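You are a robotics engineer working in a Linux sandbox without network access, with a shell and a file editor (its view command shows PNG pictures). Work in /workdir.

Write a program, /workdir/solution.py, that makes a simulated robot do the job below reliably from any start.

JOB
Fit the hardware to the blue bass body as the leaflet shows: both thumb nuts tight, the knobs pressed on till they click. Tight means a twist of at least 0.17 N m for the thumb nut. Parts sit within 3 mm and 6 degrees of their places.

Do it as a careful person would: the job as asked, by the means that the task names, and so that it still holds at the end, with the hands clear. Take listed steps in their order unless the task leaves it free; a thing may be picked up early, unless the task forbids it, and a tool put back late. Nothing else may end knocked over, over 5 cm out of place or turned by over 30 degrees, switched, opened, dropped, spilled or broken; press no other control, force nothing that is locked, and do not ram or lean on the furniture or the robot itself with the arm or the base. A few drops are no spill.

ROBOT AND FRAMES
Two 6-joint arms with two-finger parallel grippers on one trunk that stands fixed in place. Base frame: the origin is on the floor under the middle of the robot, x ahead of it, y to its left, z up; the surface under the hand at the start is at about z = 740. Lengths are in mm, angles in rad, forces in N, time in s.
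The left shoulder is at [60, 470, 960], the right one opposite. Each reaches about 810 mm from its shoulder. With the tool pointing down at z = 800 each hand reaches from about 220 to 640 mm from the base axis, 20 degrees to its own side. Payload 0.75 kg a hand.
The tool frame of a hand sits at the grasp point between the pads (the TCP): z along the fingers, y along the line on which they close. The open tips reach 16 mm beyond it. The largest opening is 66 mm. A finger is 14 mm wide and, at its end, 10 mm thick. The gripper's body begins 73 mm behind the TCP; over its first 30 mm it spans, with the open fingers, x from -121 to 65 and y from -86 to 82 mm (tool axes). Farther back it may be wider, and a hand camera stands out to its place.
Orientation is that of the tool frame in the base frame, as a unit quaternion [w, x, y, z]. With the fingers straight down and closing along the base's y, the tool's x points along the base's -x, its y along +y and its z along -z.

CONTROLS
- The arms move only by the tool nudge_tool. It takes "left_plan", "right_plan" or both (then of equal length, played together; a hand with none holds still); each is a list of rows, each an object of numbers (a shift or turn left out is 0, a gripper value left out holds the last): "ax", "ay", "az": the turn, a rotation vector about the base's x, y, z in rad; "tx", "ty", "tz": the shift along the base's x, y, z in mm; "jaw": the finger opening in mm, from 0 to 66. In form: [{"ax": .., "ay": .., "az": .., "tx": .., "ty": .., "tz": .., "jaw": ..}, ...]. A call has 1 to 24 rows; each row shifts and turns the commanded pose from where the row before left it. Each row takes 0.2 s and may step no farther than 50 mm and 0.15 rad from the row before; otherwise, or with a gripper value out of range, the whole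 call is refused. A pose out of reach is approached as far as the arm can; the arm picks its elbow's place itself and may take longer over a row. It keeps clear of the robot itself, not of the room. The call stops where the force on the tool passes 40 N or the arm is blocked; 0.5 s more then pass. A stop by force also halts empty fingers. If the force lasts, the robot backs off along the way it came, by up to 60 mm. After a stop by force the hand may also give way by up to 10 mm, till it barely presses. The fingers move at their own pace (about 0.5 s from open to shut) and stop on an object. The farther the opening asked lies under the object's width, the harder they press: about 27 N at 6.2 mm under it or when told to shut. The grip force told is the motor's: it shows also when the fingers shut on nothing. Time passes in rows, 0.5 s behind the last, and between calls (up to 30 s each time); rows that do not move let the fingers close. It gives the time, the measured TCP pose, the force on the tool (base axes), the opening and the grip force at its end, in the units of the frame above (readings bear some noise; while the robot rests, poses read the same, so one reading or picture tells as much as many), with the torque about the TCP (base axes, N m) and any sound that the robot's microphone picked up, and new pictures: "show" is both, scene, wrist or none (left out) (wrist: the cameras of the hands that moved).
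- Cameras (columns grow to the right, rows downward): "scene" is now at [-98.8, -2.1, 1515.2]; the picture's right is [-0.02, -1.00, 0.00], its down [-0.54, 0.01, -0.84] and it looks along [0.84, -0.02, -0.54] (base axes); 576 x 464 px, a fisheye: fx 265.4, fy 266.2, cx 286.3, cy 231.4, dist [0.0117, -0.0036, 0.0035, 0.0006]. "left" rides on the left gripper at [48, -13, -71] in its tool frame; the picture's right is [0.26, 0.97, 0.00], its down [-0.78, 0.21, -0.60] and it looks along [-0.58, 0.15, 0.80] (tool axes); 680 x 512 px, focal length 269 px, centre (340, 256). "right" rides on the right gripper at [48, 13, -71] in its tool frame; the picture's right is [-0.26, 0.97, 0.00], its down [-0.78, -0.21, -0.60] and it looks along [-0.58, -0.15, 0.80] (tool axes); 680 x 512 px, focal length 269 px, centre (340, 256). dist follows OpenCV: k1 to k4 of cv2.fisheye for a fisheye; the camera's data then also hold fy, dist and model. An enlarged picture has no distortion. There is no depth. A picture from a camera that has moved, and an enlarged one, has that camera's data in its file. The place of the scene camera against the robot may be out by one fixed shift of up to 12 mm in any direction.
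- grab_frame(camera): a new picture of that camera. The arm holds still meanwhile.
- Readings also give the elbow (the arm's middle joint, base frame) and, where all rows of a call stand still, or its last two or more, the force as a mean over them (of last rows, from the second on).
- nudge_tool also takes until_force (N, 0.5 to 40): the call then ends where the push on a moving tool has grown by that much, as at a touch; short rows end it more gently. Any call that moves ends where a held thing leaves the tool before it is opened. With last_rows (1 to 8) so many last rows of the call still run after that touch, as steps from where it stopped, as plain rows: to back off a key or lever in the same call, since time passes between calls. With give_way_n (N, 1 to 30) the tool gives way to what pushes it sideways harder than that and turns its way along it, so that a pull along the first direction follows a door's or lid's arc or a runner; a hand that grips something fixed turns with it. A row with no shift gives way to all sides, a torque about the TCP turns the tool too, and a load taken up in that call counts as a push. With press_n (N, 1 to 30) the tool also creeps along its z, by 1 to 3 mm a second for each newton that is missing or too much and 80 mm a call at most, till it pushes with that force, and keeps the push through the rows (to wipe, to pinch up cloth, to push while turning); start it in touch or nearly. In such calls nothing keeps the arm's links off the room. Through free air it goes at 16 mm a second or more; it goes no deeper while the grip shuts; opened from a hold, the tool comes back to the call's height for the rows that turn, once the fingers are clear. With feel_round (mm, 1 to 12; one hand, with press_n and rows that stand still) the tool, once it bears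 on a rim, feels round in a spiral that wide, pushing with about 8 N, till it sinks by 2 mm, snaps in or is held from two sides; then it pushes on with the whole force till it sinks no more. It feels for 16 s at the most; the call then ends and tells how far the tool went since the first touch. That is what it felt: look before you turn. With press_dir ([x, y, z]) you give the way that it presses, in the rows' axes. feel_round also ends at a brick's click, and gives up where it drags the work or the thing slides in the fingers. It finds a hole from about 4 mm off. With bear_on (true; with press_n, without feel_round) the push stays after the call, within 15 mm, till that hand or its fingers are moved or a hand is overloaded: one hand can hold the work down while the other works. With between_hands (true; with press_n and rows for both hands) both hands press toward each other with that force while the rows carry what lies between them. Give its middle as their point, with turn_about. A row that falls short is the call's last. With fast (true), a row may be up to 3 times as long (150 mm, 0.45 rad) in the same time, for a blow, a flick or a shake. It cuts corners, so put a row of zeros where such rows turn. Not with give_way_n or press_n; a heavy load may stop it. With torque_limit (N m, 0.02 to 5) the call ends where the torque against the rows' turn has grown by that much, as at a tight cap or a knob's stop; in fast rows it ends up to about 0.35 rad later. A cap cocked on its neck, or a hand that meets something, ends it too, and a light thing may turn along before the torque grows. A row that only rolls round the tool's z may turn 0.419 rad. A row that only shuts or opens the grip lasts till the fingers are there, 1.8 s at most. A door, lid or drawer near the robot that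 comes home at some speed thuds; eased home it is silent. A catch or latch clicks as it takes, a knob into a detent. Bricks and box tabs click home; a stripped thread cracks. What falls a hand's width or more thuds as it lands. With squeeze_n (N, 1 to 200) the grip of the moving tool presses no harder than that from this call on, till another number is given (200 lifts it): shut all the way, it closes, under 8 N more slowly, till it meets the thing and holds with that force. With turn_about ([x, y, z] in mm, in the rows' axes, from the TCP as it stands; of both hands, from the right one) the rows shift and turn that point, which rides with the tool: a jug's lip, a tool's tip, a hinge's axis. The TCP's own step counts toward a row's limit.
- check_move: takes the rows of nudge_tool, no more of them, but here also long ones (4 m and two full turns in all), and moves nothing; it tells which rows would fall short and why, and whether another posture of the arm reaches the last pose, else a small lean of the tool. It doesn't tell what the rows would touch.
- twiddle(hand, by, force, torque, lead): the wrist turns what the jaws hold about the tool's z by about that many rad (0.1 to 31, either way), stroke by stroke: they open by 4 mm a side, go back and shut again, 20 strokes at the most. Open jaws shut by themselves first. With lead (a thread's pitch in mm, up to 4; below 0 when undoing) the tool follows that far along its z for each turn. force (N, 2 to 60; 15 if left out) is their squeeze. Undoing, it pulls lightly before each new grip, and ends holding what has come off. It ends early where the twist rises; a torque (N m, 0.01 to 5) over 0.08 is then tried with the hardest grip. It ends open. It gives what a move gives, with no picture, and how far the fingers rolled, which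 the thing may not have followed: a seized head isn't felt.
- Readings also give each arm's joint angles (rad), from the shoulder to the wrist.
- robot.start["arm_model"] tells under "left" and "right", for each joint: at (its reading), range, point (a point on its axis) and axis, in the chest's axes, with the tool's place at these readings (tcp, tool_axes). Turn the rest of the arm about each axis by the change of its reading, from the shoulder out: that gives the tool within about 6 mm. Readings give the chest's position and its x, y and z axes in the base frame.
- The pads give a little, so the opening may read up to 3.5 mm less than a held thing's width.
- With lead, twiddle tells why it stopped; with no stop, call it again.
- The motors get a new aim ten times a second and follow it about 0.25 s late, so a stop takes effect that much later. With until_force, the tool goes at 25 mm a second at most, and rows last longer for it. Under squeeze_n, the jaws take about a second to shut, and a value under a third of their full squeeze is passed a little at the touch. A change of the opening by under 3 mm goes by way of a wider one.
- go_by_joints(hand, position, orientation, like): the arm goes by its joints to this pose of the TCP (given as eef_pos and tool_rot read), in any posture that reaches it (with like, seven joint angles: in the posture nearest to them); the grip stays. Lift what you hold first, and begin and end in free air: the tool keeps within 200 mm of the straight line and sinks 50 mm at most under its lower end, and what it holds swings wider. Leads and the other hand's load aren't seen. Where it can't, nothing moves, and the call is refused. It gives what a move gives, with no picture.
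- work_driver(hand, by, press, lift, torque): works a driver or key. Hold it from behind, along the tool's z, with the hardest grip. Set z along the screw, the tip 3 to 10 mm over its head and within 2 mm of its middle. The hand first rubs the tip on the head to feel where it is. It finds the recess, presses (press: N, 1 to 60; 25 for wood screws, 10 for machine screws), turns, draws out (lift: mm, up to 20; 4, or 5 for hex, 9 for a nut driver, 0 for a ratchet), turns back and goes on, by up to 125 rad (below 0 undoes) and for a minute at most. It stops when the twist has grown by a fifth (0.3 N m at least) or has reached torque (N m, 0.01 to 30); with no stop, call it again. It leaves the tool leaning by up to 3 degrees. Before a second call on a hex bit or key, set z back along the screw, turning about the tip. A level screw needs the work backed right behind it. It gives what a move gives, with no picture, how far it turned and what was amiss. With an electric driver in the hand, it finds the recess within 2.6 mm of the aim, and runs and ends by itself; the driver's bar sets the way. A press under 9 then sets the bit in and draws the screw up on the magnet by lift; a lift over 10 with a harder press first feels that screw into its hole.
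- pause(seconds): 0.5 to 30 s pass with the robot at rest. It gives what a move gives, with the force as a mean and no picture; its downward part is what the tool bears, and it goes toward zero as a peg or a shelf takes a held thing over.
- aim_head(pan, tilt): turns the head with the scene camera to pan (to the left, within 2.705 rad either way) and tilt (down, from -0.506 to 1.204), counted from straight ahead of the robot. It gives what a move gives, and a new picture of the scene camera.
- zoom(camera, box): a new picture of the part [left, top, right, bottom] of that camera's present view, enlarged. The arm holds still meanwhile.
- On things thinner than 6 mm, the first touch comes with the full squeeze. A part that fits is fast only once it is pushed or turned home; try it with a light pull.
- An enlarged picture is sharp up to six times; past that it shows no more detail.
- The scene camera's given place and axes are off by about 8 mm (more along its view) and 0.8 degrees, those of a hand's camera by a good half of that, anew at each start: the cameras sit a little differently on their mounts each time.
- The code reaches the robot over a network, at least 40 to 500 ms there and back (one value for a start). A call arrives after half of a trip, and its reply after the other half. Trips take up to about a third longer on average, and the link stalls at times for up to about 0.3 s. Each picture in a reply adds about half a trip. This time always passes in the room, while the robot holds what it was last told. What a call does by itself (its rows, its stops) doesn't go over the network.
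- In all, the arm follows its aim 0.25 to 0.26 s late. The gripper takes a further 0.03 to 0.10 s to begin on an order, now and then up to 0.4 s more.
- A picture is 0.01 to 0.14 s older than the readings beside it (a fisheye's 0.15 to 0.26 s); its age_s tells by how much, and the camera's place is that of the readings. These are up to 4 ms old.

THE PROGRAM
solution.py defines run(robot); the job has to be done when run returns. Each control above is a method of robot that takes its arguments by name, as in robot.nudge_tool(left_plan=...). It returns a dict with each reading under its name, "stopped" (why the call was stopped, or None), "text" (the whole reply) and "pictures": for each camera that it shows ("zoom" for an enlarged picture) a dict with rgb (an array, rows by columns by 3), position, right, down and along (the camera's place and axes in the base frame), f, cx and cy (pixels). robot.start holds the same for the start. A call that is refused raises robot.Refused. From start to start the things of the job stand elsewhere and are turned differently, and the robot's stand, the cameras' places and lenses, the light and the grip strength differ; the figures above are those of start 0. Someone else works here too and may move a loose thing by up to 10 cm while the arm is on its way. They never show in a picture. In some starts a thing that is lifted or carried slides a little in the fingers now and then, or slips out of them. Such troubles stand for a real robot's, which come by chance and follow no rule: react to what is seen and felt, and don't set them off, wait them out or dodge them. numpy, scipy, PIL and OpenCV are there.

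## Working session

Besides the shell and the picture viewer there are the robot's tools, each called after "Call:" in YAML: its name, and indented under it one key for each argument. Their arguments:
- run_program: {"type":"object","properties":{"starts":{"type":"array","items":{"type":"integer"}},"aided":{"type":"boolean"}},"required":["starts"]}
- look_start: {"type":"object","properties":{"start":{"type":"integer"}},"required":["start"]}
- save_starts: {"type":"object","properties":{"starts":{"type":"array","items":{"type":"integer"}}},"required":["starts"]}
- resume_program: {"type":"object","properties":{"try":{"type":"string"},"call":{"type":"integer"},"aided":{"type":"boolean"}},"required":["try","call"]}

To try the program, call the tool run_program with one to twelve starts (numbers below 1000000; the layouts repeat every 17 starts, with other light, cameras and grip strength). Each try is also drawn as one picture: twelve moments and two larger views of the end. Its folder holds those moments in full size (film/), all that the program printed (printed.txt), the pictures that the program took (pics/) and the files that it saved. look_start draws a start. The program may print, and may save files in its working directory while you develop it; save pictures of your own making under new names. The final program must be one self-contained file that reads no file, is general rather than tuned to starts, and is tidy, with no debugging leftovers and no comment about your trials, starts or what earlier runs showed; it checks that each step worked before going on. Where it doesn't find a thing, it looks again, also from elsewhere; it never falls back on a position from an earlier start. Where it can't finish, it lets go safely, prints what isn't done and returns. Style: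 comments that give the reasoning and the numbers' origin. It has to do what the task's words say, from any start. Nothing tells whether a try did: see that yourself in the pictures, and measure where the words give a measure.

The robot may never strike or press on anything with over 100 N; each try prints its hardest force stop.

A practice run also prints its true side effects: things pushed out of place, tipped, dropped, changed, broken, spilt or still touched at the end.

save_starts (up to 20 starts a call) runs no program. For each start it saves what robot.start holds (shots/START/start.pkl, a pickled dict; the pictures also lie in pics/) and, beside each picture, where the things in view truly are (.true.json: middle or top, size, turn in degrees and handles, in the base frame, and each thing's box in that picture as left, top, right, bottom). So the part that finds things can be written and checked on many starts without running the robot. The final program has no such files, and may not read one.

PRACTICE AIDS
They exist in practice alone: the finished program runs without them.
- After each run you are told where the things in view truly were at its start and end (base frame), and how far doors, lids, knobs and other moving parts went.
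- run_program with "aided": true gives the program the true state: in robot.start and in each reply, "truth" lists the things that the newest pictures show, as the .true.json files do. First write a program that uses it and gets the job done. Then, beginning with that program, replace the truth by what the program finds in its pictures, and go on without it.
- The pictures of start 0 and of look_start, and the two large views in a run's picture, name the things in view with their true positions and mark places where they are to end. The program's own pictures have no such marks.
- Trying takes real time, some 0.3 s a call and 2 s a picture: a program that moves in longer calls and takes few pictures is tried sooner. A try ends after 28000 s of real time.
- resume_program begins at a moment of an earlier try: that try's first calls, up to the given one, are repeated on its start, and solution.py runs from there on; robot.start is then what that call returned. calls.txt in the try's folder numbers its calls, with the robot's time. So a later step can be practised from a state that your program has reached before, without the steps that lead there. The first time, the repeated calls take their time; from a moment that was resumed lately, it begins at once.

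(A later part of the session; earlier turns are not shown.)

```bash
cd /workdir && cat src/30_things.py
```

```text
# ---------------------------------------------------------------------------
# What the hand, the body and the parts look like (mm, measured in enlarged pictures)
# ---------------------------------------------------------------------------

TIP = 16.0  # the fingertips reach this far beyond the TCP


def finger_edges(width):
    """The three straight edges that outline each fingertip in the hand's own camera."""
    lines = [((-0.6, 0.0, TIP), (7.4, 0.04, TIP), (0, 1, -1)),
             ((8.34, 2.7, TIP - 1), (11.44, 9.16, TIP - 16), (0, -1, 0)),
             ((-1.98, 0.08, TIP - 1), (-17.78, 4.53, TIP - 45), (0, 1, 0))]
    rows = np.vstack([segment(a, b, inward, DARKER, step) for (a, b, inward), step in zip(lines, (0.7, 1.0, 2.5))])
    rows[:, 1] += width / 2
    return Shape(marks=[rows, rows * np.r_[np.tile((1, -1, 1), 3), 1, 1, 1]])


def finger_pieces(width):
    """Convex pieces that cover the fingers as the hand's camera sees them."""
    tip = [(-1.6, -0.2, TIP), (8.4, -0.2, TIP), (8.2, 2, TIP), (-1.6, 2, TIP)]
    blade = tip + [(13.5, 2.4, -10), (13.5, 13, -10), (-11, 13, -10), (-29, 7.4, -60), (-29, 34, -60), (13, 7.4, -60)]
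    knuckle = [(13, 3, -10), (13.5, 13, -10), (23, 6, -45), (23, 31, -44), (23, 8, -58), (22, 40, -53),
               (-29, 8, -58), (-29, 34, -58)]
    return [(np.array(piece, float) + (0, width / 2, 0)) * (1, side, 1) for piece in (blade, knuckle) for side in (1, -1)]


def lattice(xs, ys, zs, step=11.0):
    """Points that cover the faces of a box."""
    points = corners(*[np.linspace(a, b, int(np.ceil((b - a) / step)) + 1) for a, b in (xs, ys, zs)])
    return points[((points == points.min(0)) | (points == points.max(0))).any(1)]


# The hand in the tool's frame: the fingers' rail, the two cameras, the arm of the big one, the wrist.
HAND = np.vstack([lattice((-33, 33), (-86, 86), (-102, -73)), lattice((38, 66), (-27, 27), (-92, -62)),
                  lattice((-121, -58), (-28, 28), (-145, -90)), lattice((-70, -20), (-14, 14), (-130, -98)),
                  lattice((-32, 28), (-30, 30), (-200, -98), 20)])
PAD = np.array([3.5, 0, TIP])  # the middle of the fingertips, which are 10 mm wide there


def finger_points(width):
    """Points over both fingers, which widen from the tip to the knuckle."""
    tip, knuckle = corners((-1.5, 3.5, 8.5), (0, 5, 10), [TIP]), corners((-29, -4, 22), (7, 20, 34), [-60])
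    finger = np.vstack([tip + (knuckle - tip) * share for share in np.r_[0:0.7:0.05, 0.7:1.01:0.1]])
    return np.vstack([(finger + (0, width / 2, 0)) * (1, side, 1) for side in (1, -1)])


# The body's frame: the origin is on its face, amid the pocket of the rear pickup; x points
# across the strings to the controls, y toward the neck. The pockets are those of the two
# pickups, the controls and the battery: x, y, size in x, size in y, depth.
POCKETS = [(0, 0, 90.5, 39.6, 12.3), (0, 90, 90.5, 39.6, 12.3),
           (100, 8, 25.55, 95.4, 19.2), (100, -69.6, 27.85, 50.85, 19.2)]
NECK_POCKET = (0, 192, 64, 80, 16)
BODY_HEIGHT = 42.0
BODY_OUTLINE = np.array([
    (0, -140), (50, -140), (100, -131), (135, -105), (155, -70), (162, -30), (158, 5), (140, 50), (118, 92),
    (111, 122), (118, 165), (127, 208), (122, 240), (108, 252), (94, 240), (82, 206), (65, 194), (48, 202),
    (36, 214), (30, 230), (-32, 237), (-55, 234), (-73, 244), (-83, 268), (-86, 305), (-94, 327), (-106, 332),
    (-120, 320), (-131, 280), (-131, 222), (-114, 165), (-107, 130), (-114, 92), (-140, 42), (-156, 5),
    (-160, -25), (-152, -65), (-128, -103), (-90, -127), (-50, -137)]) @ np.eye(2, 3)
PEGS = [(-55, -76), (55, -76), (-82, 27), (-82, 63)]  # studs and pins, up to 12.4 high


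def pocket_edges(pocket):
    x, y, a, b, _ = pocket
    return rectangle(x, y, 0, a, b, WARMER, 2.5)


def pocket_corners(pocket, margin=0.0):
    x, y, a, b, _ = pocket
    return (x, y, 0) + np.array([(-1, -1, 0), (1, -1, 0), (1, 1, 0), (-1, 1, 0)]) * (a / 2 + margin, b / 2 + margin, 0)


# The ways a part can lie: upright, on either side, on either end, on its top.
LIES = [pose(axes=rotation(np.radians(turn)))
        for turn in ((0, 0, 0), (90, 0, 0), (-90, 0, 0), (0, 90, 0), (0, -90, 0), (180, 0, 0))]


def lie_of(T):
    return int(np.argmax([(T @ inverse(lie))[2, 2] for lie in LIES]))


def lean_of(T):
    """By how many degrees a part is off the nearest way to lie flat."""
    return tilt_of(T @ inverse(LIES[lie_of(T)]))


class Kind:
    """A sort of part. Its frame has the origin in its underside and x along its length.

    box: from x, to x, from y, to y, height. turns: how many turns about z leave it as it
    looks (0 for a round part). colour: brass, dark or light. The fingers close along the
    axis `across` round the point `hold`, whose z is the height of their tips. It meets
    the rim or the pins of its seat `entry` above it, and the hand takes it `depth` further."""

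    def __init__(self, name, shape, box, turns, colour, across, hold, entry, depth):
        self.name, self.shape, self.turns, self.colour = name, shape, turns, colour
        self.low, self.high = np.array([box[0], box[2], 0.0]), np.array([box[1], box[3], box[4]], float)
        self.middle, self.size = (self.low + self.high) / 2, self.high - self.low
        self.points = lattice(*zip(self.low, self.high))
        self.across, self.hold, self.width = across, np.array(hold, float), self.size[across]
        self.entry, self.depth = entry, depth

    def resting(self, turn):
        """The part turned so, with its middle over the origin and its lowest point at z = 0."""
        x, y, _ = apply(turn, self.middle)
        return flat_pose(-x, -y, -apply(turn, self.points)[:, 2].min()) @ turn

    def doubt(self, T, across, upright, tilt, turn):
        """Covariance of a part's pose T, from its standard deviations in the level and the vertical."""
        up = T[2, :3] ** 2
        return spread(across + (upright - across) * up, (tilt + (turn - tilt) * up) * (1, 1, 1 if self.turns else 0.01))


BRIDGE = Kind("bridge", Shape(  # its marks are the two holes and the ribs round the saddles' wells
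    [block((-68.25, 68.25), (-32.1, 23.9), (0, 4.5), 0.5), block((-39.4, 39.4), (-32.1, -28.3), (3, 14.6), 0.7)],
    [circle(x, 0, 4.5, 3.75, count=28) for x in (-55, 55)]
    + [segment((-38, y, 8.7), (38, y, 8.7), (0, 1, 0), step=3) for y in (-15.15, -12.85, 11.15, 13.45)]
    + [segment((x + s, -11, 8.7), (x + s, 9, 8.7), (1, 0, 0), step=3) for x in range(-38, 39, 19) for s in (-1.25, 1.25)]),
    (-68.25, 68.25, -32.1, 23.9, 14.6), 1, "light", 1, (0, -4.1, 1.4), 10.7, 10.7)
NUT = Kind("thumb nut", Shape([turned([(11.8, 4.4), (11.8, 14), (11.05, 15)])],
                              [circle(0, 0, 15, 3.3, DARKER, 20), circle(0, 0, 15, 11.05, count=48)], 2.5),
           (-12, 12, -12, 12, 15), 0, "brass", 1, (0, 0, 7.0), 6.2, 1.5)
SADDLE = Kind("saddle", Shape([block((-11, 11), (-7.5, 7.5), (0, 15), 1)],
                              [segment((-9, y, 15), (9, y, 15), (0, -y, 0), DARKER, 1) for y in (-1, 1)], 1.0),
              (-11, 11, -7.5, 7.5, 15), 2, "brass", 0, (0, 0, 7.5), 4.5, 4.5)
PICKUP = Kind("pickup", Shape([block((-44.5, 44.5), (-19, 19), (0, 25), 3)],
                              [circle(x, y, 25, 3.67, LIGHTER, 12) for x in (-28.5, -9.5, 9.5, 28.5) for y in (-8, 8)], 2.0),
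              (-44.5, 44.5, -19, 19, 25), 2, "dark", 1, (0, 0, 14.0), 12.3, 12.3)
REST = Kind("thumb rest", Shape([block((-30, 30), (-8, 8), (0, 15), 0.4)], [circle(x, 0, 15, 3, DARKER) for x in (-18, 18)]),
            (-30, 30, -8, 8, 15), 2, "light", 1, (0, 0, 4.0), 12.4, 12.4)
BATTERY = Kind("battery", Shape(  # its marks are the white end and the strokes of the lettering "9V"
    [block((-24, 21), (-13, 13), (0, 17), 1.2)],
    [segment((a, -y, 17), (b, y, 17), (inward, 0, 0), LIGHTER, 1)
     for a, b, y, inward in ((7.45, 7.45, 11, 1), (-3.95, -6.0, 7, 1), (0, 1.85, 7, -1), (-10.3, -10.3, 4, -1))]),
    (-24, 24, -13, 13, 17), 1, "light", 1, (-1.5, 0, 10.0), 19.2, 7.5)
PLATE = Kind("control plate", Shape(  # only the three shafts tell its ends apart, so they are sampled densely
    [np.vstack([turned([(19.7, 14.8), (19.7, 16)], x) for x in (-35, 95)])]
    + [turned([(3, 18.5), (3, 30.2), (2.2, 31)], x, count=16) for x in (-35, 0, 35)], step=(1.5, 0.5, 0.5, 0.5)),
    (-55, 115, -19.7, 19.7, 31), 1, "light", 1, (17, 0, 10.8), 14.8, 8.8)
KNOB = Kind("knob", Shape([turned([(9.85, 0), (9.85, 15), (8.45, 17.3), (5.5, 18.5), (0, 19)])], step=0.8),
            (-9.85, 9.85, -9.85, 9.85, 19), 0, "dark", 1, (0, 0, 4.5), 12.0, 12.0)


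class Seat:
    """Where a part belongs, in the frame of the part it sits on (`base`) or of the body.
    `part` is the pose, in the body's frame, at which the part was found once it was fitted;
    `filled` tells that a part was let go there, `fast` that it was tightened or clicked on."""

    def __init__(self, kind, x, y, z, degrees=0.0, base=None):
        self.kind, self.base, self.part = kind, base, None
        self.filled = self.fast = False
        self.place, self.turn = flat_pose(x, y, z, np.radians(degrees)), np.eye(4)

    def pose(self):
        return (np.eye(4) if self.base is None else self.base.known()) @ self.place @ self.turn

    def known(self):
        """Where the part is, as well as that is known."""
        return self.pose() if self.part is None else self.part

    def release(self):
        """Where the hand lets go of the part."""
        return raised(self.pose(), self.kind.entry - self.kind.depth)

    def holds(self, T):
        """Whether a part at T is on the seat: within the task's 3 mm and 6 degrees, less what
        the pictures may err by. A nut may stand anywhere on its stud."""
        error = inverse(self.pose()) @ T
        shift = apply(error, self.kind.middle) - self.kind.middle
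        if self.kind is NUT:
            shift[2] -= np.clip(shift[2], -2, NUT.entry)
        turn = np.degrees(wrap(yaw_of(error), 2 * np.pi / self.kind.turns)) if self.kind.turns else 0
        return np.linalg.norm(shift) < 2.3 and np.hypot(tilt_of(error), turn) < 5


def leaflet():
    """The seats in the order of the leaflet's steps 2 to 9."""
    bridge, plate = Seat(BRIDGE, 0, -76, 0), Seat(PLATE, 100, 8, -14.8, -90)
    return [bridge, Seat(NUT, -55, -76, 4.5), Seat(NUT, 55, -76, 4.5),
            *[Seat(SADDLE, x, -0.85, 4.5, 90, bridge) for x in (-28.5, -9.5, 9.5, 28.5)],
            Seat(PICKUP, 0, 0, -12.3), Seat(PICKUP, 0, 90, -12.3), Seat(REST, -82, 45, 0, 90),
            Seat(BATTERY, 100, -69.6, -19.2, -90), plate, *[Seat(KNOB, x, 0, 19, 0, plate) for x in (-35, 0, 35)]]
```

```bash
cd /workdir && cat src/40_arm.py src/50_calibration.py src/55_bench.py
```

```text
# ---------------------------------------------------------------------------
# One arm: kinematics, calibration and motion
# ---------------------------------------------------------------------------

JOINTS = [0, 1, 3, 4, 5, 6]  # the readings list seven joints, of which the third is fixed
TCP = np.zeros(3)


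class Arm:
    """Joint angles are always those of the readings. The arm truly stands at these plus
    `offsets`, and its camera sits at `mount` in the tool's frame; both are calibrated."""

    SCATTER = np.array([0.6, 2.0, 1.2, 0.6, 0.6, 0.6]) / 1000

    def __init__(self, side, start):
        self.side = side
        model = start["arm_model"][side]
        chest = np.array(start["chest position"], float)
        self.rest = np.array(model["at"])[JOINTS]
        self.limits = np.array(model["range"])[JOINTS]
        self.pivots = np.array(model["point"])[JOINTS] + chest
        self.axes = unit(np.array(model["axis"])[JOINTS])
        u, _, vt = np.linalg.svd(np.array(model["tool_axes"]).T)
        self.rest_tool = pose(np.array(model["tcp"]) + chest, u @ vt)
        self.shoulder = self.pivots[1]
        self.length = np.linalg.norm(self.pivots[[2, 4]] - self.pivots[[1, 2]], axis=1).sum()
        self.wrist_in_tool = apply(inverse(self.rest_tool), self.pivots[4])
        self.offsets = np.zeros(6)
        self.read(start)
        self.given_mount = inverse(self.chain(self.q)[0]) @ picture_pose(start["pictures"][side])
        self.mount = self.given_mount
        self.rebase()

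    def chain(self, q):
        """The tool's pose by the model, and each joint's axis and a point on it."""
        R, t = np.eye(3), np.zeros(3)
        axes, pivots = np.empty((6, 3)), np.empty((6, 3))
        for j in range(6):
            axes[j], pivots[j] = R @ self.axes[j], R @ self.pivots[j] + t
            R = R @ rotation(self.axes[j] * (q[j] - self.rest[j]))
            t = pivots[j] - R @ self.pivots[j]
        return pose(t, R) @ self.rest_tool, axes, pivots

    def jacobian(self, q):
        T, axes, pivots = self.chain(q)
        return T, np.vstack([np.cross(axes, T[:3, 3] - pivots).T, axes.T])

    def tool(self, q=None):
        """Where the tool truly is."""
        return self.chain((self.q if q is None else q) + self.offsets)[0]

    def converge(self, T, q):
        """Joint angles of the plain model for the pose T, or None (Newton's method)."""
        for _ in range(40):
            now, J = self.jacobian(q)
            error = np.r_[T[:3, 3] - now[:3, 3], rotation_vector(T[:3, :3] @ now[:3, :3].T)]
            if abs(error[:3]).max() < 0.005 and abs(error[3:]).max() < 3e-5:
                return q
            step = np.linalg.lstsq(J, error, rcond=None)[0]
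            q = q + step * min(1, 0.5 / abs(step).max())
            q[2] = max(q[2], 0.3)  # the elbow stays up
        return None

    def wrist(self, T):
        """From the shoulder to the wrist, with the tool at T."""
        return apply(T, self.wrist_in_tool) - self.shoulder

    def may_reach(self, T):
        return np.linalg.norm(self.wrist(T)) < 0.99 * self.length

    def joints_for(self, T, near=None, easy=True):
        """Joint angles that truly bring the tool to T, or None if it is out of (easy) reach."""
        wrist = self.wrist(T)
        if np.linalg.norm(wrist) > (0.985 if easy else 0.997) * self.length:
            return None
        if near is None:
            rest = self.pivots[4] - self.shoulder
            swing = wrap(np.arctan2(wrist[1], wrist[0]) - np.arctan2(rest[1], rest[0]))
            near = np.array([self.rest[0] + swing * self.axes[0, 2], 0.4, 1.4, 0, 1.2, self.rest[5]])
            now, axes, _ = self.chain(near)
            across = T[:3, 1] - axes[5] * (T[:3, 1] @ axes[5])
            near[5] += np.arctan2(np.cross(now[:3, 1], across) @ axes[5], now[:3, 1] @ across)
        q = self.converge(T, near + self.offsets)
        if q is None:
            return None
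        q = wrap(q - self.offsets)
        # Clear of the joints' ends, and of the straight wrist, where two joints line up. The
        # shoulder's end is what limits the reach at the bench, so less is given away there.
        margin = np.array([0.25, 0.06, 0.25, 0.25, 0.17, 0.25]) * (1 if easy else 0.25)
        inside = (q > self.limits[:, 0] + margin).all() and (q < self.limits[:, 1] - margin).all()
        return q if inside and q[4] > 0.15 + margin[4] and abs(q[3]) < 1.6 - margin[3] else None

    def read(self, reply):
        """Takes in a reply. The joint readings are rounded to 0.001 rad (0.5 mm at the
        tool), so they are sharpened with the tool's position, which comes to 0.1 mm."""
        q = np.array(reply[self.side + "_joint angles"])[JOINTS]
        T, J = self.jacobian(q)
        axes = quaternion_axes(reply[self.side + "_tool_rot"])
        error = np.r_[reply[self.side + "_eef_pos"] - T[:3, 3], rotation_vector(axes @ T[:3, :3].T)]
        weight = np.repeat([1 / 0.05, 1 / 0.0007], 3)
        rows = np.vstack([J * weight[:, None], np.eye(6) / 0.0004])
        self.q = q + np.linalg.lstsq(rows, np.r_[error * weight, np.zeros(6)], rcond=None)[0]
        self.width = reply[self.side + "_gripper_width"]
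        self.grip = reply[self.side + "_grasp_force"]

    def joints_at(self, picture):
        """The joint angles at which a picture was taken, from its camera's stated pose."""
        q = self.converge(picture_pose(picture) @ inverse(self.given_mount), self.q)
        return self.q if q is None else q

    def friction(self, q):
        """How far each joint trails its command (rad); measured in free air. The shoulder's
        share grows with the load on it, so with the tool's distance."""
        reach = np.linalg.norm(self.chain(q)[2][4, :2] - self.shoulder[:2])
        return np.array([1.9, 3 + 0.0245 * reach, 5.5, 2.1, 2.5, 1.9]) / 1000

    def sag(self, q):
        """The twist by which the command must lead the tool to make up for the weight of the
        arm and the hand; fitted to moves in free air."""
        T, _, pivots = self.chain(q)
        reach, height = (pivots[4] - self.shoulder) * (1, 1, 0), pivots[4, 2] - self.shoulder[2]
        shift = (0.0096 - 5e-5 * height) * reach + (0, 0, 0.046 * np.linalg.norm(reach))
        lever = T[:3, :3] @ (0.0084, 0, 0.009) + 5.3e-5 * reach
        return np.r_[shift, np.cross(lever, (0, 0, 1))]

    def rebase(self):
        """At the start and after a stop, the robot's command is the one that holds the arm still.
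        It is not told, so `bias` takes up the error of this guess: a shift in the base's axes
        and a turn in the tool's, which is how the rows carry it along."""
        self.bias, self.lessons = np.zeros(6), 0
        self.command = self.chain(self.q + self.lag(self.q))[0]

    def lag(self, q):
        """How far the command must lie ahead of each joint for it to feel no pull."""
        T, J = self.jacobian(q)
        return np.linalg.solve(J, self.sag(q) + np.r_[self.bias[:3], T[:3, :3] @ self.bias[3:]])

    def lead(self):
        """How much farther ahead than that the command lies now."""
        slack = self.q + self.lag(self.q)
        commanded = self.converge(self.command, slack)
        return np.zeros(6) if commanded is None else commanded - slack

    def learn_lag(self, before):
        """A joint that has just moved rests at the rim of its friction, give or take 5 mrad;
        so `bias` is averaged over some eight moves."""
        moved = self.q - before
        surprise = (self.lead() - np.sign(moved) * self.friction(self.q)) * (abs(moved) > 0.002)
        self.lessons += 1
        T, J = self.jacobian(self.q)
        twist = J @ surprise / min(self.lessons, 8)
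        self.bias = self.bias + np.r_[twist[:3], twist[3:] @ T[:3, :3]]

    def command_for(self, q, before, heavy):
        """The commanded pose that makes the joints go from `before` to q. A heavy hand has its
        shoulder on the point of giving way, so it follows whatever sinks under it."""
        way = np.clip((q - before) / 0.001, -1, 1)
        way[1] = 1 if heavy else way[1]
        return self.chain(q + self.lag(q) + way * self.friction(q))[0]

    def leverage(self, point):
        """How a point of the tool shifts, and the tool turns, with each joint."""
        now, axes, pivots = self.chain(self.q + self.offsets)
        return np.vstack([np.cross(axes, apply(now, point) - pivots).T, axes.T])

    def swung(self, rise, point=TCP):
        """Joint angles at which the shoulder alone has raised a point of the tool by so much."""
        return self.q + np.eye(6)[1] * rise / self.leverage(point)[2, 1]

    def correction(self, T, point, scale):
        """Joint angles that bring a point of the tool nearer to where it is at T. A joint
        that is set going stops a little at random, so only those are used that gain more
        than they scatter: for the last fraction of a millimetre, those of the wrist."""
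        J, error = scale @ self.leverage(point), scale @ self.error(T, point)
        best = (np.inf, None)
        for choice in range(64):
            used = choice >> np.arange(6) & 1
            step = np.linalg.solve((J * used).T @ (J * used) + 0.01 * np.eye(6), (J * used).T @ error)
            cost = np.sum((error - J @ step) ** 2) + np.sum((J * used * self.SCATTER) ** 2)
            best = min(best, (cost, choice, step))
        return self.q + best[2]

    def error(self, T, point):
        """What a point of the tool, and its turn, still lack of the pose T (base axes)."""
        now = self.tool()
        return np.r_[apply(T, point) - apply(now, point), rotation_vector(T[:3, :3] @ now[:3, :3].T)]

    def rows_to(self, commands, stretch=1):
        """The rows of nudge_tool that lead through these commanded poses."""
        rows = []
        for T in commands:
            change = np.r_[T[:3, 3] - self.command[:3, 3], rotation_vector(T[:3, :3] @ self.command[:3, :3].T)]
            count = int(max(np.linalg.norm(change[:3]) / 48, np.linalg.norm(change[3:]) / 0.145) / stretch) + 1
            rows += [dict(zip(("tx", "ty", "tz", "ax", "ay", "az"), map(float, change / count))) for _ in range(count)]
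            self.command = T
        return rows


# ---------------------------------------------------------------------------
# Self-calibration
# ---------------------------------------------------------------------------

class Calibration:
    """Estimates, from all fits of the body's pockets and of the fingertips so far, the
    body's pose and for each arm its joint offsets and the seat of its camera."""

    # The tool is read 2 to 6 degrees off, and a camera sits about 4 mm and 0.4 degrees off.
    ARM_SPREAD = np.r_[np.radians([1.5, 1.0, 1.0, 2.5, 2.5, 2.5]), [4.5] * 3, np.radians([0.5] * 3)]
    BODY_SPREAD = np.r_[15, 15, 4, 1e-4, 1e-4, np.radians(3)]  # it lies flat on the bench
    # What the model leaves unexplained in one picture of the body, or of the fingers.
    BODY_SLACK = spread(0.2, 0.08)
    FINGER_SLACK = spread(0.12, 0.15)

    def __init__(self, arms, body):
        self.arms = list(arms)
        self.body = self.first_body = body
        self.sigma = np.r_[self.BODY_SPREAD, self.ARM_SPREAD, self.ARM_SPREAD]
        self.state = np.zeros(len(self.sigma))
        self.cov = np.diag(self.sigma ** 2)
        self.sightings = []

    def expect(self, arm, q):
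        """The body's pose in the camera's frame at the joint angles q (the tool's pose if q
        is None), and how that twists with the state."""
        H = np.zeros((6, len(self.state)))
        k = 6 + 12 * self.arms.index(arm)
        if q is None:
            seen = inverse(arm.mount)
        else:
            tool, axes, pivots = arm.chain(q + arm.offsets)
            seen = inverse(tool @ arm.mount) @ self.body
            H[:, :6] = np.eye(6)
            H[:, k:k + 6] = -adjoint(inverse(self.body)) @ np.vstack([np.cross(pivots, axes).T, axes.T])
        H[:, k + 6:k + 12] = -adjoint(inverse(seen))
        return seen, H

    def uncertainty(self, arm, q):
        H = self.expect(arm, q)[1]
        return H @ self.cov @ H.T + 9 * (self.FINGER_SLACK if q is None else self.BODY_SLACK)

    def add(self, arm, q, camera, fit):
        soften = np.linalg.inv(np.eye(6) + fit.information @ (self.FINGER_SLACK if q is None else self.BODY_SLACK))
        self.sightings.append((arm, q, inverse(camera) @ fit.T, soften @ fit.information, soften @ fit.pull))
        for _ in range(3):
            self.improve()

    def improve(self):
        """One Gauss-Newton step; sightings that disagree with the rest count less."""
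        normal, pull = np.diag(self.sigma ** -2), -self.state / self.sigma ** 2
        for n, (arm, q, seen, information, own_pull) in enumerate(self.sightings):
            expected, H = self.expect(arm, q)
            error = to_twist(inverse(seen) @ expected)
            weight = 1.0 if n == len(self.sightings) - 1 else 1 / (1 + error @ information @ error / 30)
            normal += weight * H.T @ information @ H
            pull += weight * H.T @ (own_pull - information @ error)
        self.cov = np.linalg.inv(normal)
        self.state += self.cov @ pull
        self.body = self.first_body @ from_twist(self.state[:6])
        for arm, values in zip(self.arms, self.state[6:].reshape(2, 12)):
            arm.offsets = values[:6].copy()
            arm.mount = arm.given_mount @ from_twist(values[6:])



# ---------------------------------------------------------------------------
# The bench: where the body lies, what else stands on it, and how high
# ---------------------------------------------------------------------------

BENCH = 740.0  # its height as the task gives it; the calibration refines it


class Grid:
    """Square cells over all that the arms can reach."""

    def __init__(self, cell):
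        self.cell, self.corner = cell, np.array([100.0, -900.0])
        xs, ys = np.arange(self.corner[0], 900, cell), np.arange(self.corner[1], 650, cell)
        self.xy = np.stack(np.meshgrid(xs, ys, indexing="ij"), -1)
        self.shape = self.xy.shape[:2]

    def index(self, points):
        cells = np.rint((np.asarray(points)[..., :2] - self.corner) / self.cell).astype(int)
        return tuple(np.moveaxis(np.clip(cells, 0, np.array(self.shape) - 1), -1, 0))

    def polygon(self, points, convex=True):
        """The cells under a polygon, or under the convex hull of some points."""
        cells = np.rint((points[:, 1::-1] - self.corner[::-1]) / self.cell * 16).astype(np.int32)
        return cv2.fillPoly(np.zeros(self.shape, np.uint8), [cv2.convexHull(cells) if convex else cells], 1, shift=4) > 0

    def distance(self, cells):
        """Each cell's distance in mm from the nearest of the given ones."""
        return cv2.distanceTransform((~cells).astype(np.uint8), cv2.DIST_L2, 5) * self.cell

    def seen(self, view, image, z):
        """What an image of the view holds for each cell at the level z; zero out of sight."""
        lens = np.array([[view.f, 0, view.centre[0] - 0.5], [0, view.f, view.centre[1] - 0.5], [0, 0, 1]])
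        plane = np.array([[0, self.cell, self.corner[0]], [self.cell, 0, self.corner[1]], [0, 0, z], [0, 0, 1]])
        H = lens @ inverse(view.camera)[:3] @ plane
        values = cv2.warpPerspective(image, H, self.shape[::-1], flags=cv2.INTER_NEAREST | cv2.WARP_INVERSE_MAP)
        values[np.add.outer(H[2, 1] * np.arange(self.shape[0]), H[2, 0] * np.arange(self.shape[1])) + H[2, 2] < 1] = 0
        return values


def tint(colours):
    """Logarithms of red and of blue against green, which light and shade leave alone."""
    logs = np.log(colours + 3)
    return logs[..., 0] - logs[..., 1], logs[..., 2] - logs[..., 1]


def find_body(views, level):
    """Slides and turns the body's outline over the blue in each view, laid out from above.
    Gives the best pose and the share of the pattern that agrees there."""
    grid, half, middle = Grid(5.0), 58, np.array([0.0, 95.0])
    pattern = np.zeros((2 * half + 1,) * 2, np.float32)

    def fill(polygon, value):
        cv2.fillPoly(pattern, [np.rint((polygon - middle)[:, ::-1] / grid.cell + half).astype(np.int32)], value)

    fill(BODY_OUTLINE[:, :2], 1)
    pattern[(ndimage.distance_transform_edt(pattern == 0) < 5) & (pattern == 0)] = -1
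    for pocket in POCKETS + [NECK_POCKET]:
        fill(pocket_corners(pocket)[:, :2], -1)
    maps = []
    for view in views:
        red, blue = tint(view.smooth)
        maps.append(grid.seen(view, np.where(blue - red > 0.5, 1, -1).astype(np.float32) * view.open, level))
    evidence = np.clip(np.sum(maps, 0) / 1.5, -1, 1)
    best = (-1.0, None)
    for degrees in range(0, 360, 3):
        turn = cv2.getRotationMatrix2D((half, half), degrees, 1)
        kernel = cv2.warpAffine(pattern, turn, pattern.shape) / abs(pattern).sum()
        score = cv2.filter2D(evidence, -1, kernel, borderType=cv2.BORDER_CONSTANT)
        cell = np.unravel_index(score.argmax(), score.shape)
        if score[cell] > best[0]:
            best = (score[cell], flat_pose(*grid.xy[cell], level, np.radians(degrees)) @ flat_pose(*-middle))
    return best[1], best[0]


class Spot:
    """Something that lies about: its middle, the direction and size of its footprint, its colour."""

    def __init__(self, xy, z, colour):
        (x, y), (a, b), degrees = cv2.minAreaRect(xy.astype(np.float32))
        self.xy, self.middle, self.colour = xy, np.array([x, y, z]), colour
        self.yaw = np.radians(degrees + 90 * (b > a))
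        self.size = np.array([max(a, b), min(a, b)])

    def unlike(self, kind):
        """How badly it matches a kind of part; below 1 is a fair match. What is hidden behind
        a thing counts to its footprint, so too large a one weighs less than too small a one."""
        excess = self.size - kind.size[:2]
        return np.sum(np.where(excess > 0, excess / 30, -excess / (6 + 0.15 * kind.size[:2]))) + (self.colour != kind.colour)


class Bench:
    """Wherever a view shows the bench's own colour, nothing stands in the line of sight. So
    several views carve out the free space, and what is left are the things, of whatever sort."""

    LEVELS = [0, 8, 16, 22, 28, 34, 45, 60, 80, 110, 140, 170, 200, 250]
    UNKNOWN = 400.0
    WALL_GAP = 15.0  # the bench stands about 20 mm off the walls

    def __init__(self, views, body, known):
        self.grid = grid = Grid(2.0)
        self.level = body[2, 3] - BODY_HEIGHT
        from_body = grid.distance(grid.polygon(apply(body, BODY_OUTLINE), False))
        colours = [self.relative_colours(view, views, (from_body > 20) & (from_body < 120)) for view in views]
        masks = [self.bare(view, colour) for view, colour in zip(views, colours)]
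        free = [sum(grid.seen(view, mask, self.level + z) for view, mask in zip(views, masks)) > 0 for z in self.LEVELS]
        self.top = grid.polygon(grid.xy[self.largest(free[0])])
        self.inland = grid.distance(~self.top)
        standing = ~free[1] & (self.inland > 7) & (from_body > 6)
        tallest = self.tallest(standing)
        self.loose = np.select([seen | (tallest <= z) for seen, z in zip(free, self.LEVELS)], self.LEVELS, self.UNKNOWN)
        front = np.cumsum(self.top, 0) == 0  # between the bench and the robot, which keeps clear of itself
        self.loose[(grid.distance(self.top) > self.WALL_GAP) & ~(front & self.top.any(0))] = self.UNKNOWN
        for points in known:
            near = grid.distance(grid.polygon(points)) < 8
            self.loose[near], standing[near] = 0, False
        labels, count = ndimage.label(ndimage.binary_opening(standing, np.ones((4, 4))))
        tops = [grid.seen(view, np.dstack([colour, view.open]), self.level + 15) for view, colour in zip(views, colours)]
        self.spots = [Spot(grid.xy[labels == k], self.level, self.colour_at(tops, labels == k))
                      for k in range(1, count + 1) if (labels == k).sum() * grid.cell ** 2 < 12000]

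    def tallest(self, standing):
        """Bounds the heights where no view shows the bench behind a thing. Nothing stands
        over 3.5 times as high as it is wide, and what is over 130 mm wide and long is a
        leaflet: a tent card, which leans back by 28 degrees and so rises less than 2.2 in 1."""
        inside = self.grid.distance(~standing)
        labels, count = ndimage.label(standing)
        half_widths = np.r_[0, ndimage.maximum(inside, labels, np.arange(1, count + 1))]
        cards = half_widths[labels] > 65
        behind_foot = ndimage.maximum_filter1d(np.cumsum(cards, 0) * self.grid.cell, 41, axis=1)
        return np.where(cards, 2.2 * behind_foot, 7 * ndimage.maximum_filter(inside, 25) * standing)

    @staticmethod
    def largest(cells):
        labels = ndimage.label(cells)[0]
        return labels == 1 + np.bincount(labels.ravel())[1:].argmax()

    def relative_colours(self, view, views, round_body):
        """Red tint, blue tint and brightness against the bench as this camera renders it."""
        bench = np.vstack([self.grid.seen(other, other.smooth, self.level)[round_body & (self.grid.seen(other, other.open, self.level) > 0)]
                           for other in views if other.arm is view.arm])
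        soft = cv2.GaussianBlur(view.smooth, (0, 0), 0.8)
        tints = [own - np.median(usual) for own, usual in zip(tint(soft), tint(bench))]
        return np.dstack(tints + [view.smooth.mean(2) / np.median(bench.mean(1))]).astype(np.float32)

    @staticmethod
    def bare(view, colour):
        """The pixels that show the bench. Grey things are 0.15 less green than it is; gloss
        takes up to 0.07 off it, and shadows up to two thirds of its brightness."""
        red, blue, brightness = np.moveaxis(colour, -1, 0)
        like = (abs((red + blue) / 2 + 0.02) < 0.1) & (abs(red - blue) < 0.15) & (brightness > 0.33) & (brightness < 1.8)
        # A flat line of sight would turn a small error of the camera's pose into a large one.
        pixels = np.dstack(np.meshgrid(*map(np.arange, like.shape[::-1])))
        steep = np.linalg.norm(view.on_level(pixels, BENCH) - view.camera[:3, 3], axis=2) < 2 * (view.camera[2, 3] - BENCH)
        labels = ndimage.label(ndimage.binary_opening(like & steep & (view.open > 0), np.ones((5, 5))))[0]
        return ndimage.binary_erosion((labels > 0) & (np.bincount(labels.ravel())[labels] > 400), np.ones((3, 3))).astype(np.uint8)

    @staticmethod
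    def colour_at(tops, cells):
        core = ndimage.binary_erosion(cells, iterations=2)
        samples = np.vstack([top[core if core.any() else cells] for top in tops])
        red, blue, brightness = samples[samples[:, 3] >= samples[:, 3].max(), :3].T
        if np.percentile(red - blue, 75) > 0.5:  # quartiles, as glare bleaches a thing in some of the views
            return "brass"
        return "dark" if np.percentile(brightness, 25) < 1.0 and np.median(red + blue) > 0 else "light"

    def take(self, points):
        """Forgets the spot of a part that is now known by its shape, with what it hid."""
        from_part = self.grid.distance(self.grid.polygon(points))
        for spot in [spot for spot in self.spots if from_part[self.grid.index(spot.xy)].min() == 0]:
            self.spots.remove(spot)
            self.loose[(self.grid.distance(self.grid.polygon(spot.xy)) < 9) & (from_part < 45)] = 0


class Obstacles:
    """Heights of, and distances from, all that stands about: the unknown things, the body
    with its pockets and pegs, the known parts as (kind, pose), and the robot itself."""

    def __init__(self, bench, body, parts):
        grid = self.grid = bench.grid
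        heights = self.heights = bench.loose + bench.level

        def build(cells, top):
            heights[cells] = np.maximum(heights[cells], top)

        build(grid.distance(grid.polygon(apply(body, BODY_OUTLINE), False)) < 2.5, body[2, 3])
        for pocket in POCKETS + [NECK_POCKET]:
            heights[grid.polygon(apply(body, pocket_corners(pocket, -2)))] = body[2, 3] - pocket[4]
        pieces = [apply(body, turned([(3, 0), (3, 12.4)], x, y, 8)) for x, y in PEGS]
        for piece in pieces + [apply(T, piece) for kind, T in parts for piece in kind.shape.pieces]:
            build(grid.polygon(piece), bench.level + 2 * np.ceil((piece[:, 2].max() - bench.level) / 2 - 0.2))
        # The robot refuses poses at its platform and round its shoulders (found with check_move).
        build(grid.xy[..., 0] < 195, 850)
        build(np.hypot(grid.xy[..., 0] - 60, abs(grid.xy[..., 1]) - 470) < 115, 1060)
        self.levels = np.unique(heights)
        self.distances = np.stack([grid.distance(heights >= z) for z in self.levels], -1)

    def around(self, points):
        """The least distance of the points from anything."""
        over = np.maximum(points[:, 2:] - self.levels, 0)
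        return np.hypot(self.distances[self.grid.index(points)], over).min()

    def beside(self, points):
        """The least distance sideways, from the things that stand higher than a point."""
        return np.where(self.levels > points[:, 2:] + 0.5, self.distances[self.grid.index(points)], 99).min()

    def floor(self, points):
        """The height at which something over these points would lie, as a rule."""
        return np.percentile(self.heights[self.grid.index(points)], 70)
```

```bash
cd /workdir && cat src/60_rig.py src/70_plan.py
```

```text
# ---------------------------------------------------------------------------
# The robot: moving, gripping and looking
# ---------------------------------------------------------------------------

OPEN = 66.0
FULL = 200  # the value of squeeze_n that lifts the limit


def tolerance(across, upright, tilt, turn):
    """The matrix that scales a pose's error to 1 at these limits (mm and degrees)."""
    return np.diag(1 / np.r_[across, across, upright, np.radians([tilt, tilt, turn])])


class Trouble(Exception):
    """A step went wrong in a way that a new attempt may mend."""


class Blocked(Trouble):
    """The hand has met something."""


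class Rig:
    def __init__(self, robot):
        self.robot = robot
        self.lenses = robot.start["pictures"]
        self.left, self.right = self.arms = [Arm(side, robot.start) for side in ("left", "right")]
        self.clicks = 0

    def call(self, control, **arguments):
        try:
            reply = getattr(self.robot, control)(**arguments)
        except self.robot.Refused as refusal:
            raise Trouble(f"a call was refused: {refusal}") from refusal
        if "left_eef_pos" in reply:
            for arm in self.arms:
                arm.read(reply)
        self.clicks += any(sound in reply["text"] for sound in ("snap", "click"))
        return reply

    def play(self, arm, rows, **options):
        """Runs rows, 24 at a time. A stop makes the measured pose the commanded one; it means
        a collision or a lost part."""
        for k in range(0, len(rows), 24):
            reply = self.call("nudge_tool", **{arm.side + "_plan": rows[k:k + 24]}, **options)
            if reply["stopped"] or "out of reach" in reply["text"]:
                arm.rebase()
                raise Blocked(reply["stopped"] or "a pose is out of reach")
        return reply

    def follow(self, arm, path, jaw=None, free=True, pace=0.11, heavy=False, **options):
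        """Moves through a list of joint angles, `pace` rad a row. Only a move in free air
        tells the arm's lag."""
        commands, before = [], arm.q
        for q in path:
            count = int(abs(q - before).max() / pace) + 1
            commands += [arm.command_for(before + (q - before) * (k + 1) / count, before, heavy) for k in range(count)]
            last, before = before, q
        rows = arm.rows_to(commands, 3 if options.get("fast") else 1)
        if jaw is not None:
            rows[0]["jaw"] = float(jaw)
        reply = self.play(arm, rows, **options)
        if free:
            arm.learn_lag(last)
        return reply

    def line(self, arm, T, step=8.0, **options):
        """Moves the tool straight to T, `step` mm a row."""
        start, path = arm.tool(), [arm.q]
        change = to_twist(inverse(start) @ T)
        count = int(np.linalg.norm(change[:3]) / step) + 1
        for k in range(count):
            path.append(arm.joints_for(start @ from_twist(change * (k + 1) / count), path[-1], easy=False))
            if path[-1] is None:
                raise Trouble("a straight move is out of reach")
        return self.follow(arm, path[1:], **options)

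    def approach(self, arm, T, scale, point=TCP, **options):
        """Moves straight to T, and corrects until a point of the tool, and its turn, lie within
        the tolerance. At rest a joint sticks harder than in motion, so one that hasn't followed
        is given more. In free air that ends within 2 mm of the goal."""
        self.line(arm, T, **options)
        owed = np.zeros(6)
        for tries in range(8):
            error = arm.error(T, point)
            if abs(scale @ error).max() < 1 or tries > 1 and np.linalg.norm(error[:3]) > 6:
                break
            before = arm.q
            step = arm.correction(T, point, scale) - before
            owed *= owed * step > 0
            self.follow(arm, [before + step + owed])
            owed = np.clip(owed + 0.0025 * np.sign(step), -0.008, 0.008) * (abs(arm.q - before) < 0.3 * abs(step))
        error = arm.error(T, point)
        STATS.append((tries, abs(scale @ error).max(), 1 / scale[0, 0]))  #dev
        if np.linalg.norm(error[:3]) > 3 and abs(scale @ error).max() > 1.5:
            note("blocked", deg6(error), arm.lead() * 1000)  #dev
            self.relax(arm)
            raise Blocked("something is in the hand's way")

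    def relax(self, arm):
        """Takes the push out of the arm, so that it doesn't spring when the fingers open."""
        self.follow(arm, [arm.q], free=False)

    def lift(self, arm, height):
        """Raises the hand, by the shoulder alone if it can't go straight up."""
        top = raised(arm.tool(), height)
        try:
            self.line(arm, top, 6)
        except Trouble:
            self.follow(arm, [arm.swung(top[2, 3] - arm.tool()[2, 3])], pace=0.02)

    def set_jaw(self, arm, width, **options):
        return self.play(arm, [{"jaw": float(width)}, {}], **options)

    def look(self, arm, points=None, margin=8, mask=True):
        """A view from the hand's camera, enlarged round the points if there are any."""
        if points is None:
            picture = self.call("grab_frame", camera=arm.side)["pictures"][arm.side]
        else:
            whole = View(self.lenses[arm.side], arm.tool() @ arm.mount)
            pixels, depth = whole.project(points)
            full = np.array(whole.open.shape[::-1], float)
            low, high = np.clip(pixels.min(0), 0, full), np.clip(pixels.max(0), 0, full)
            # At over 5 pixels a mm, knurls and chamfers would spoil the match with the plain shapes.
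            scale = whole.f / depth.mean()
            size = full * np.clip(((high - low + 2 * margin * scale) / full).max(), np.clip(scale / 5.2, 1 / 6, 0.95), 0.95)
            corner = np.clip((low + high - size) / 2, 0, full - size)
            box = [int(v) for v in np.r_[corner, corner + size]]
            picture = self.call("zoom", camera=arm.side, box=box)["pictures"]["zoom"]
        q = arm.joints_at(picture)
        view = View(picture, arm.tool(q) @ arm.mount)
        view.arm, view.q = arm, q
        if mask:
            self.hide_fingers(arm, view)
        return view

    @staticmethod
    def hide_fingers(arm, view):
        for piece in finger_pieces(arm.width):
            view.hide(apply(view.camera @ inverse(arm.mount), piece), 2 + 0.003 * view.f)


# ---------------------------------------------------------------------------
# Planning grips and routes
# ---------------------------------------------------------------------------

HOVER = 55.0  # from this high over a grip the camera sees the part clear of the fingers
RANDOM = np.random.default_rng(0)
GAZE = unit(np.array([-0.26, 0, 1]))  # the middle of what the open fingers leave in sight (tool axes)
TILTS = np.radians([0, 10, -10, 20, -20, 24, -24, 27, -27, 30, -30, 33, -35, 36, 40])


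def alike(kind, T):
    """The poses in which a part looks as it does at T."""
    count = kind.turns or 12
    return [T @ flat_pose(yaw=2 * np.pi * k / count) for k in range(count)]


class Grip:
    """The fingers come to `start`, open by `opening`, and hold the part at T, shut to `width`.
    Both are poses of the tool in the part's frame; they differ if the fingers come askew and
    turn the part square to them. The lowest corner of their tips is level with `point`.
    A part that lies at `lying` when it is taken is set down at `landing`."""

    def __init__(self, point, heading, tilt, skew, width, pad=PAD[0], lying=np.eye(4), landing=np.eye(4)):
        # The hold is 4 mm up the pads; leaning lowers a corner of their 10 mm wide tips.
        point = point + np.array([0, 0, 4 * np.cos(tilt) + 5 * abs(np.sin(tilt))])
        self.T, self.start = (inverse(lying) @ pose(point - axes @ (pad, 0, TIP - 4), axes)
                              for axes in (tool_axes(heading, tilt), tool_axes(heading + skew, tilt)))
        self.point, self.landing = apply(inverse(lying), point), landing
        self.width, self.tilt, self.skew = width, tilt, skew
        self.span = (width + 14 * abs(np.sin(skew))) / np.cos(skew)
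        self.opening = min(OPEN, self.span + 12)
        self.cost = 5 * abs(tilt) + 6 * abs(skew)


@functools.cache
def grips(kind, final):
    """The ways to hold an upright part. A final grip is the one that fits it, so it is nearly
    upright and leaves room for the seat's rim; for a nut it is on the axis of the wrist's roll."""
    rounds = np.radians(np.arange(0, 360, 15))
    if final and kind is NUT:
        return [Grip(kind.hold, heading, 0, 0, kind.width, pad=0.3) for heading in rounds]
    hold = kind.hold if final or kind is PLATE else np.minimum(kind.hold, (99, 99, 5.5))
    found = []
    for across in (0, 1) if kind.turns and not final else [kind.across]:
        width, length = kind.size[across], kind.size[1 - across]
        headings = np.pi / 2 * (1 - across) + np.array([0, np.pi]) if kind.turns else rounds
        # Beyond the diagonal, the fingers would turn the part the wrong way.
        skews = [s for s in np.radians([0, 15, -15, 30, -30, 45, -45]) if abs(s) < np.arctan2(length, width) - 0.15]
        shifts = [k * min(0.3 * length, 20) * np.eye(3)[1 - across] for k in (0, 1, -1)]
        if final or not kind.turns:
            skews, shifts = [0], shifts[:1]
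        if not final and kind not in (BRIDGE, PLATE):
            shifts += [shift + (0, 0, 2.5) for shift in shifts]
        for heading, tilt, skew, shift in itertools.product(headings, TILTS[:5] if final else TILTS, skews, shifts):
            grip = Grip(hold + shift, heading, tilt, skew, width)
            grip.cost += 2.5 * np.count_nonzero(shift)
            if grip.span < OPEN - 8:
                found.append(grip)
    return sorted(found, key=lambda grip: grip.cost)


@functools.cache
def righting_grips(kind, lie):
    """The ways to take a part that has fallen over, and to set it down turned so far toward
    upright that it topples the rest of the way. One on its top gets onto its side first."""
    lying, found = kind.resting(LIES[lie]), []
    size = np.ptp(apply(lying, kind.points), axis=0)
    pivots = [unit(rotation_vector(LIES[lie][:3, :3]))]
    if lie == len(LIES) - 1:
        pivots = [(1, 0, 0), (-1, 0, 0), (0, 1, 0), (0, -1, 0)]
    for pivot, degrees, quarter, tilt in itertools.product(pivots, (85, 72, 60), range(4), TILTS):
        landing = kind.resting(pose(axes=rotation(-np.radians(degrees) * np.array(pivot))) @ lying)
        landing = flat_pose(*kind.middle[:2]) @ landing
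        for height in (size[2] / 2 - 5, size[2] - 9):
            grip = Grip((0, 0, height), quarter * np.pi / 2, tilt, 0, size[1 - quarter % 2], lying=lying, landing=landing)
            grip.cost += (85 - degrees) / 8
            lowest = [apply(landing @ grip.T, points)[:, 2].min() for points in (HAND, finger_points(grip.opening))]
            if grip.span < OPEN - 4 and lowest[0] > 8 and lowest[1] > 0.5:
                found.append(grip)
    return sorted(found, key=lambda grip: grip.cost)


class Planner:
    """A new attempt is to go another way: up to `whim` is added to the grips' costs at random,
    and the poses of the tool that have proved `blocked` are shunned."""

    def __init__(self, bench, body, obstacles, whim, blocked):
        self.bench, self.body, self.obstacles, self.whim, self.blocked = bench, body, obstacles, whim, blocked

    def strain(self, arm, T, jaw):
        """The cost of working at T: infinite if it can't be done, else growing with a lack of
        room and with an elbow that is nearly straight or a wrist near its end."""
        if not arm.may_reach(T):
            return np.inf
        hand = self.obstacles.around(apply(T, HAND))
        fingers = self.obstacles.beside(apply(T, finger_points(jaw)))
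        q = arm.joints_for(T) if hand > 3 and fingers > 1 else None
        if q is None or arm.joints_for(raised(T, HOVER), q) is None:
            return np.inf
        shunned = sum(max(0, 12 - np.linalg.norm((T - other) @ (0, 30, -40, 1)) / 2) for other in self.blocked)
        cramped = max(0, 22 - hand) / 3 + max(0, 8 - fingers) / 1.5
        return shunned + cramped + 5 * max(0, 0.9 - q[2]) + 2 * max(0, abs(q[5]) - 2.2)

    def picks(self, arm, P, rated):
        """The best of some grips on a part at P. Both lists hold cost and grip, the best first."""
        found = []
        for cost, grip in rated:
            if len(found) >= 16 and cost > found[0][0] + 3:
                break
            cost += self.strain(arm, P @ grip.start, grip.opening) + self.whim * RANDOM.random()
            if cost < np.inf:
                found = sorted(found + [(cost, grip)], key=lambda pick: pick[0])
        return found[:16]

    def placing(self, arm, kind, grip, goal, held=None):
        """The cost of bringing a part to the goal in this grip, and the turn that suits best.
        `held` is the part's pose in the hand, where that has been seen."""
        tool = grip.landing @ (grip.T if held is None else inverse(held))
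        options = [(self.strain(arm, T @ tool, grip.width + 2), T) for T in alike(kind, goal)]
        return min(options, key=lambda option: option[0])

    def fitting_grips(self, arm, kind, goal):
        """The final grips that can bring a part to its goal, with their costs, the best first."""
        known, rated = {}, []
        for grip in grips(kind, True):
            key = grip if kind.turns else grip.tilt
            if key not in known:
                known[key] = self.placing(arm, kind, grip, goal)[0]
            rated.append((grip.cost + known[key], grip))
        return sorted((pair for pair in rated if pair[0] < np.inf), key=lambda pair: pair[0])

    def free_places(self, kind, arms):
        """Poses for a part on the bare bench or on the body's flat face, those first that have
        most room and that the arms reach with most ease."""
        grid, obstacles = self.bench.grid, self.obstacles
        face = grid.distance(~grid.polygon(apply(self.body, BODY_OUTLINE), False)) > 14
        for pocket in POCKETS + [NECK_POCKET]:
            face &= ~grid.polygon(apply(self.body, pocket_corners(pocket, 6)))
        ease = np.max([abs(np.linalg.norm(grid.xy - arm.shoulder[:2], axis=2) - 400) for arm in arms], 0)
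        spots = []
        for flat, z in ((self.bench.inland > 20, self.bench.level), (face, self.body[2, 3])):
            room = np.minimum(grid.distance(~flat) + 20, obstacles.distances[..., np.searchsorted(obstacles.levels, z + 1)])
            score = np.where(flat & (room > 20) & (ease < 250), ease - 2 * np.minimum(room, 60), np.inf)[::10, ::10]
            spots += [(value, xy, z, flat) for value, xy in zip(score.ravel(), grid.xy[::10, ::10].reshape(-1, 2))
                      if value < np.inf]
        for _, xy, z, flat in sorted(spots, key=lambda spot: spot[0] + 10 * self.whim * RANDOM.random()):
            for degrees in range(0, 360 // kind.turns, 20) if kind.turns else [0]:
                T = flat_pose(*xy, z, np.radians(degrees)) @ kind.resting(np.eye(4))
                under = apply(T, kind.points[kind.points[:, 2] == 0])
                if flat[grid.index(under)].all() and obstacles.beside(under) > 14:
                    yield T

    def relay(self, arm, kind, picks, fitter, fitting):
        """The cost, grip and place of the best way to set a part down where the fitting arm
        can take it in one of the fitting grips."""
        best, count = (np.inf, None, None), 0
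        for place in itertools.islice(self.free_places(kind, (arm, fitter)), 600 if picks else 0):
            onward = self.picks(fitter, place, fitting[:24])
            for cost, grip in picks if onward else ():
                if cost + onward[0][0] < best[0]:
                    placing, end = self.placing(arm, kind, grip, place)
                    best = min(best, (cost + placing + onward[0][0], grip, end), key=lambda option: option[0])
            count += best[0] < np.inf
            if count > (40 if kind.turns else 3):
                break
        return best

    def viewpoints(self, arm, target, distance):
        """Poses of the tool from which its camera looks at the target: the steepest first, and
        from farther off where there is no room."""
        bearing = np.arctan2(*(target - arm.shoulder)[1::-1])
        points = np.vstack([HAND, finger_points(OPEN)])
        for stretch, tilt, turn in corners((1, 1.3, 1.7), (0, 20, -20, 35, 50), (0, 45, -45, 90, -90, 135, -135)):
            axes = tool_axes(bearing + np.radians(turn), np.radians(tilt))
            T = pose(target - axes @ (GAZE * distance * stretch + arm.mount[:3, 3]), axes)
            if self.obstacles.around(apply(T, points)) > 25 and arm.joints_for(T) is not None:
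                yield T

    def route(self, arm, goal, points):
        """Joint angles that lead to the goal with room round the given points of the tool's
        frame: by as low a way as there is, drawn in toward the robot if need be."""
        end = arm.joints_for(goal, easy=False)
        if end is None:
            raise Trouble("a pose is out of reach")
        home = np.array([340.0, 0.6 * arm.shoulder[1]])
        for room, inward, level in corners((20, 6), (0, 0.35, 0.8), (0, 70, 100, 130, 170, 220, 280, 340)):
            legs = []
            for T, q in ((arm.tool(), arm.q), (goal, end)):
                rise = max(0, self.bench.level + level - T[2, 3])
                ways = [raised(T, z) for z in np.linspace(0, rise, int(rise / 60) + 2)[1:]]
                ways += [flat_pose(*inward * (home - T[:2, 3])) @ ways[-1]] * int(inward > 0)
                legs.append([arm.joints_for(way, q, easy=False) for way in ways if not np.allclose(way, T, atol=2)])
            path = legs[0] + legs[1][::-1] + [end]
            if all(q is not None for q in path) and self.clear(arm, path, points, room):
                return path
        raise Trouble("no clear route")

    def clear(self, arm, path, points, room):
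        """Whether a path keeps this room. Right over a cramped end, it need keep no more than is there."""
        ends = [apply(arm.tool(q), points) for q in (arm.q, path[-1])]
        gaps = [self.obstacles.around(end) - 3 for end in ends]
        for a, b in zip([arm.q] + path, path):
            for q in np.linspace(a, b, int((abs(b - a) / (1, 1, 1, 2, 2, 4)).max() / 0.025) + 2)[1:]:
                now = apply(arm.tool(q), points)
                needed = min(gap + 0.2 * abs(now - end)[:, :2].max() for gap, end in zip(gaps, ends))
                if self.obstacles.around(now) < min(room, needed):
                    return False
        return True
```

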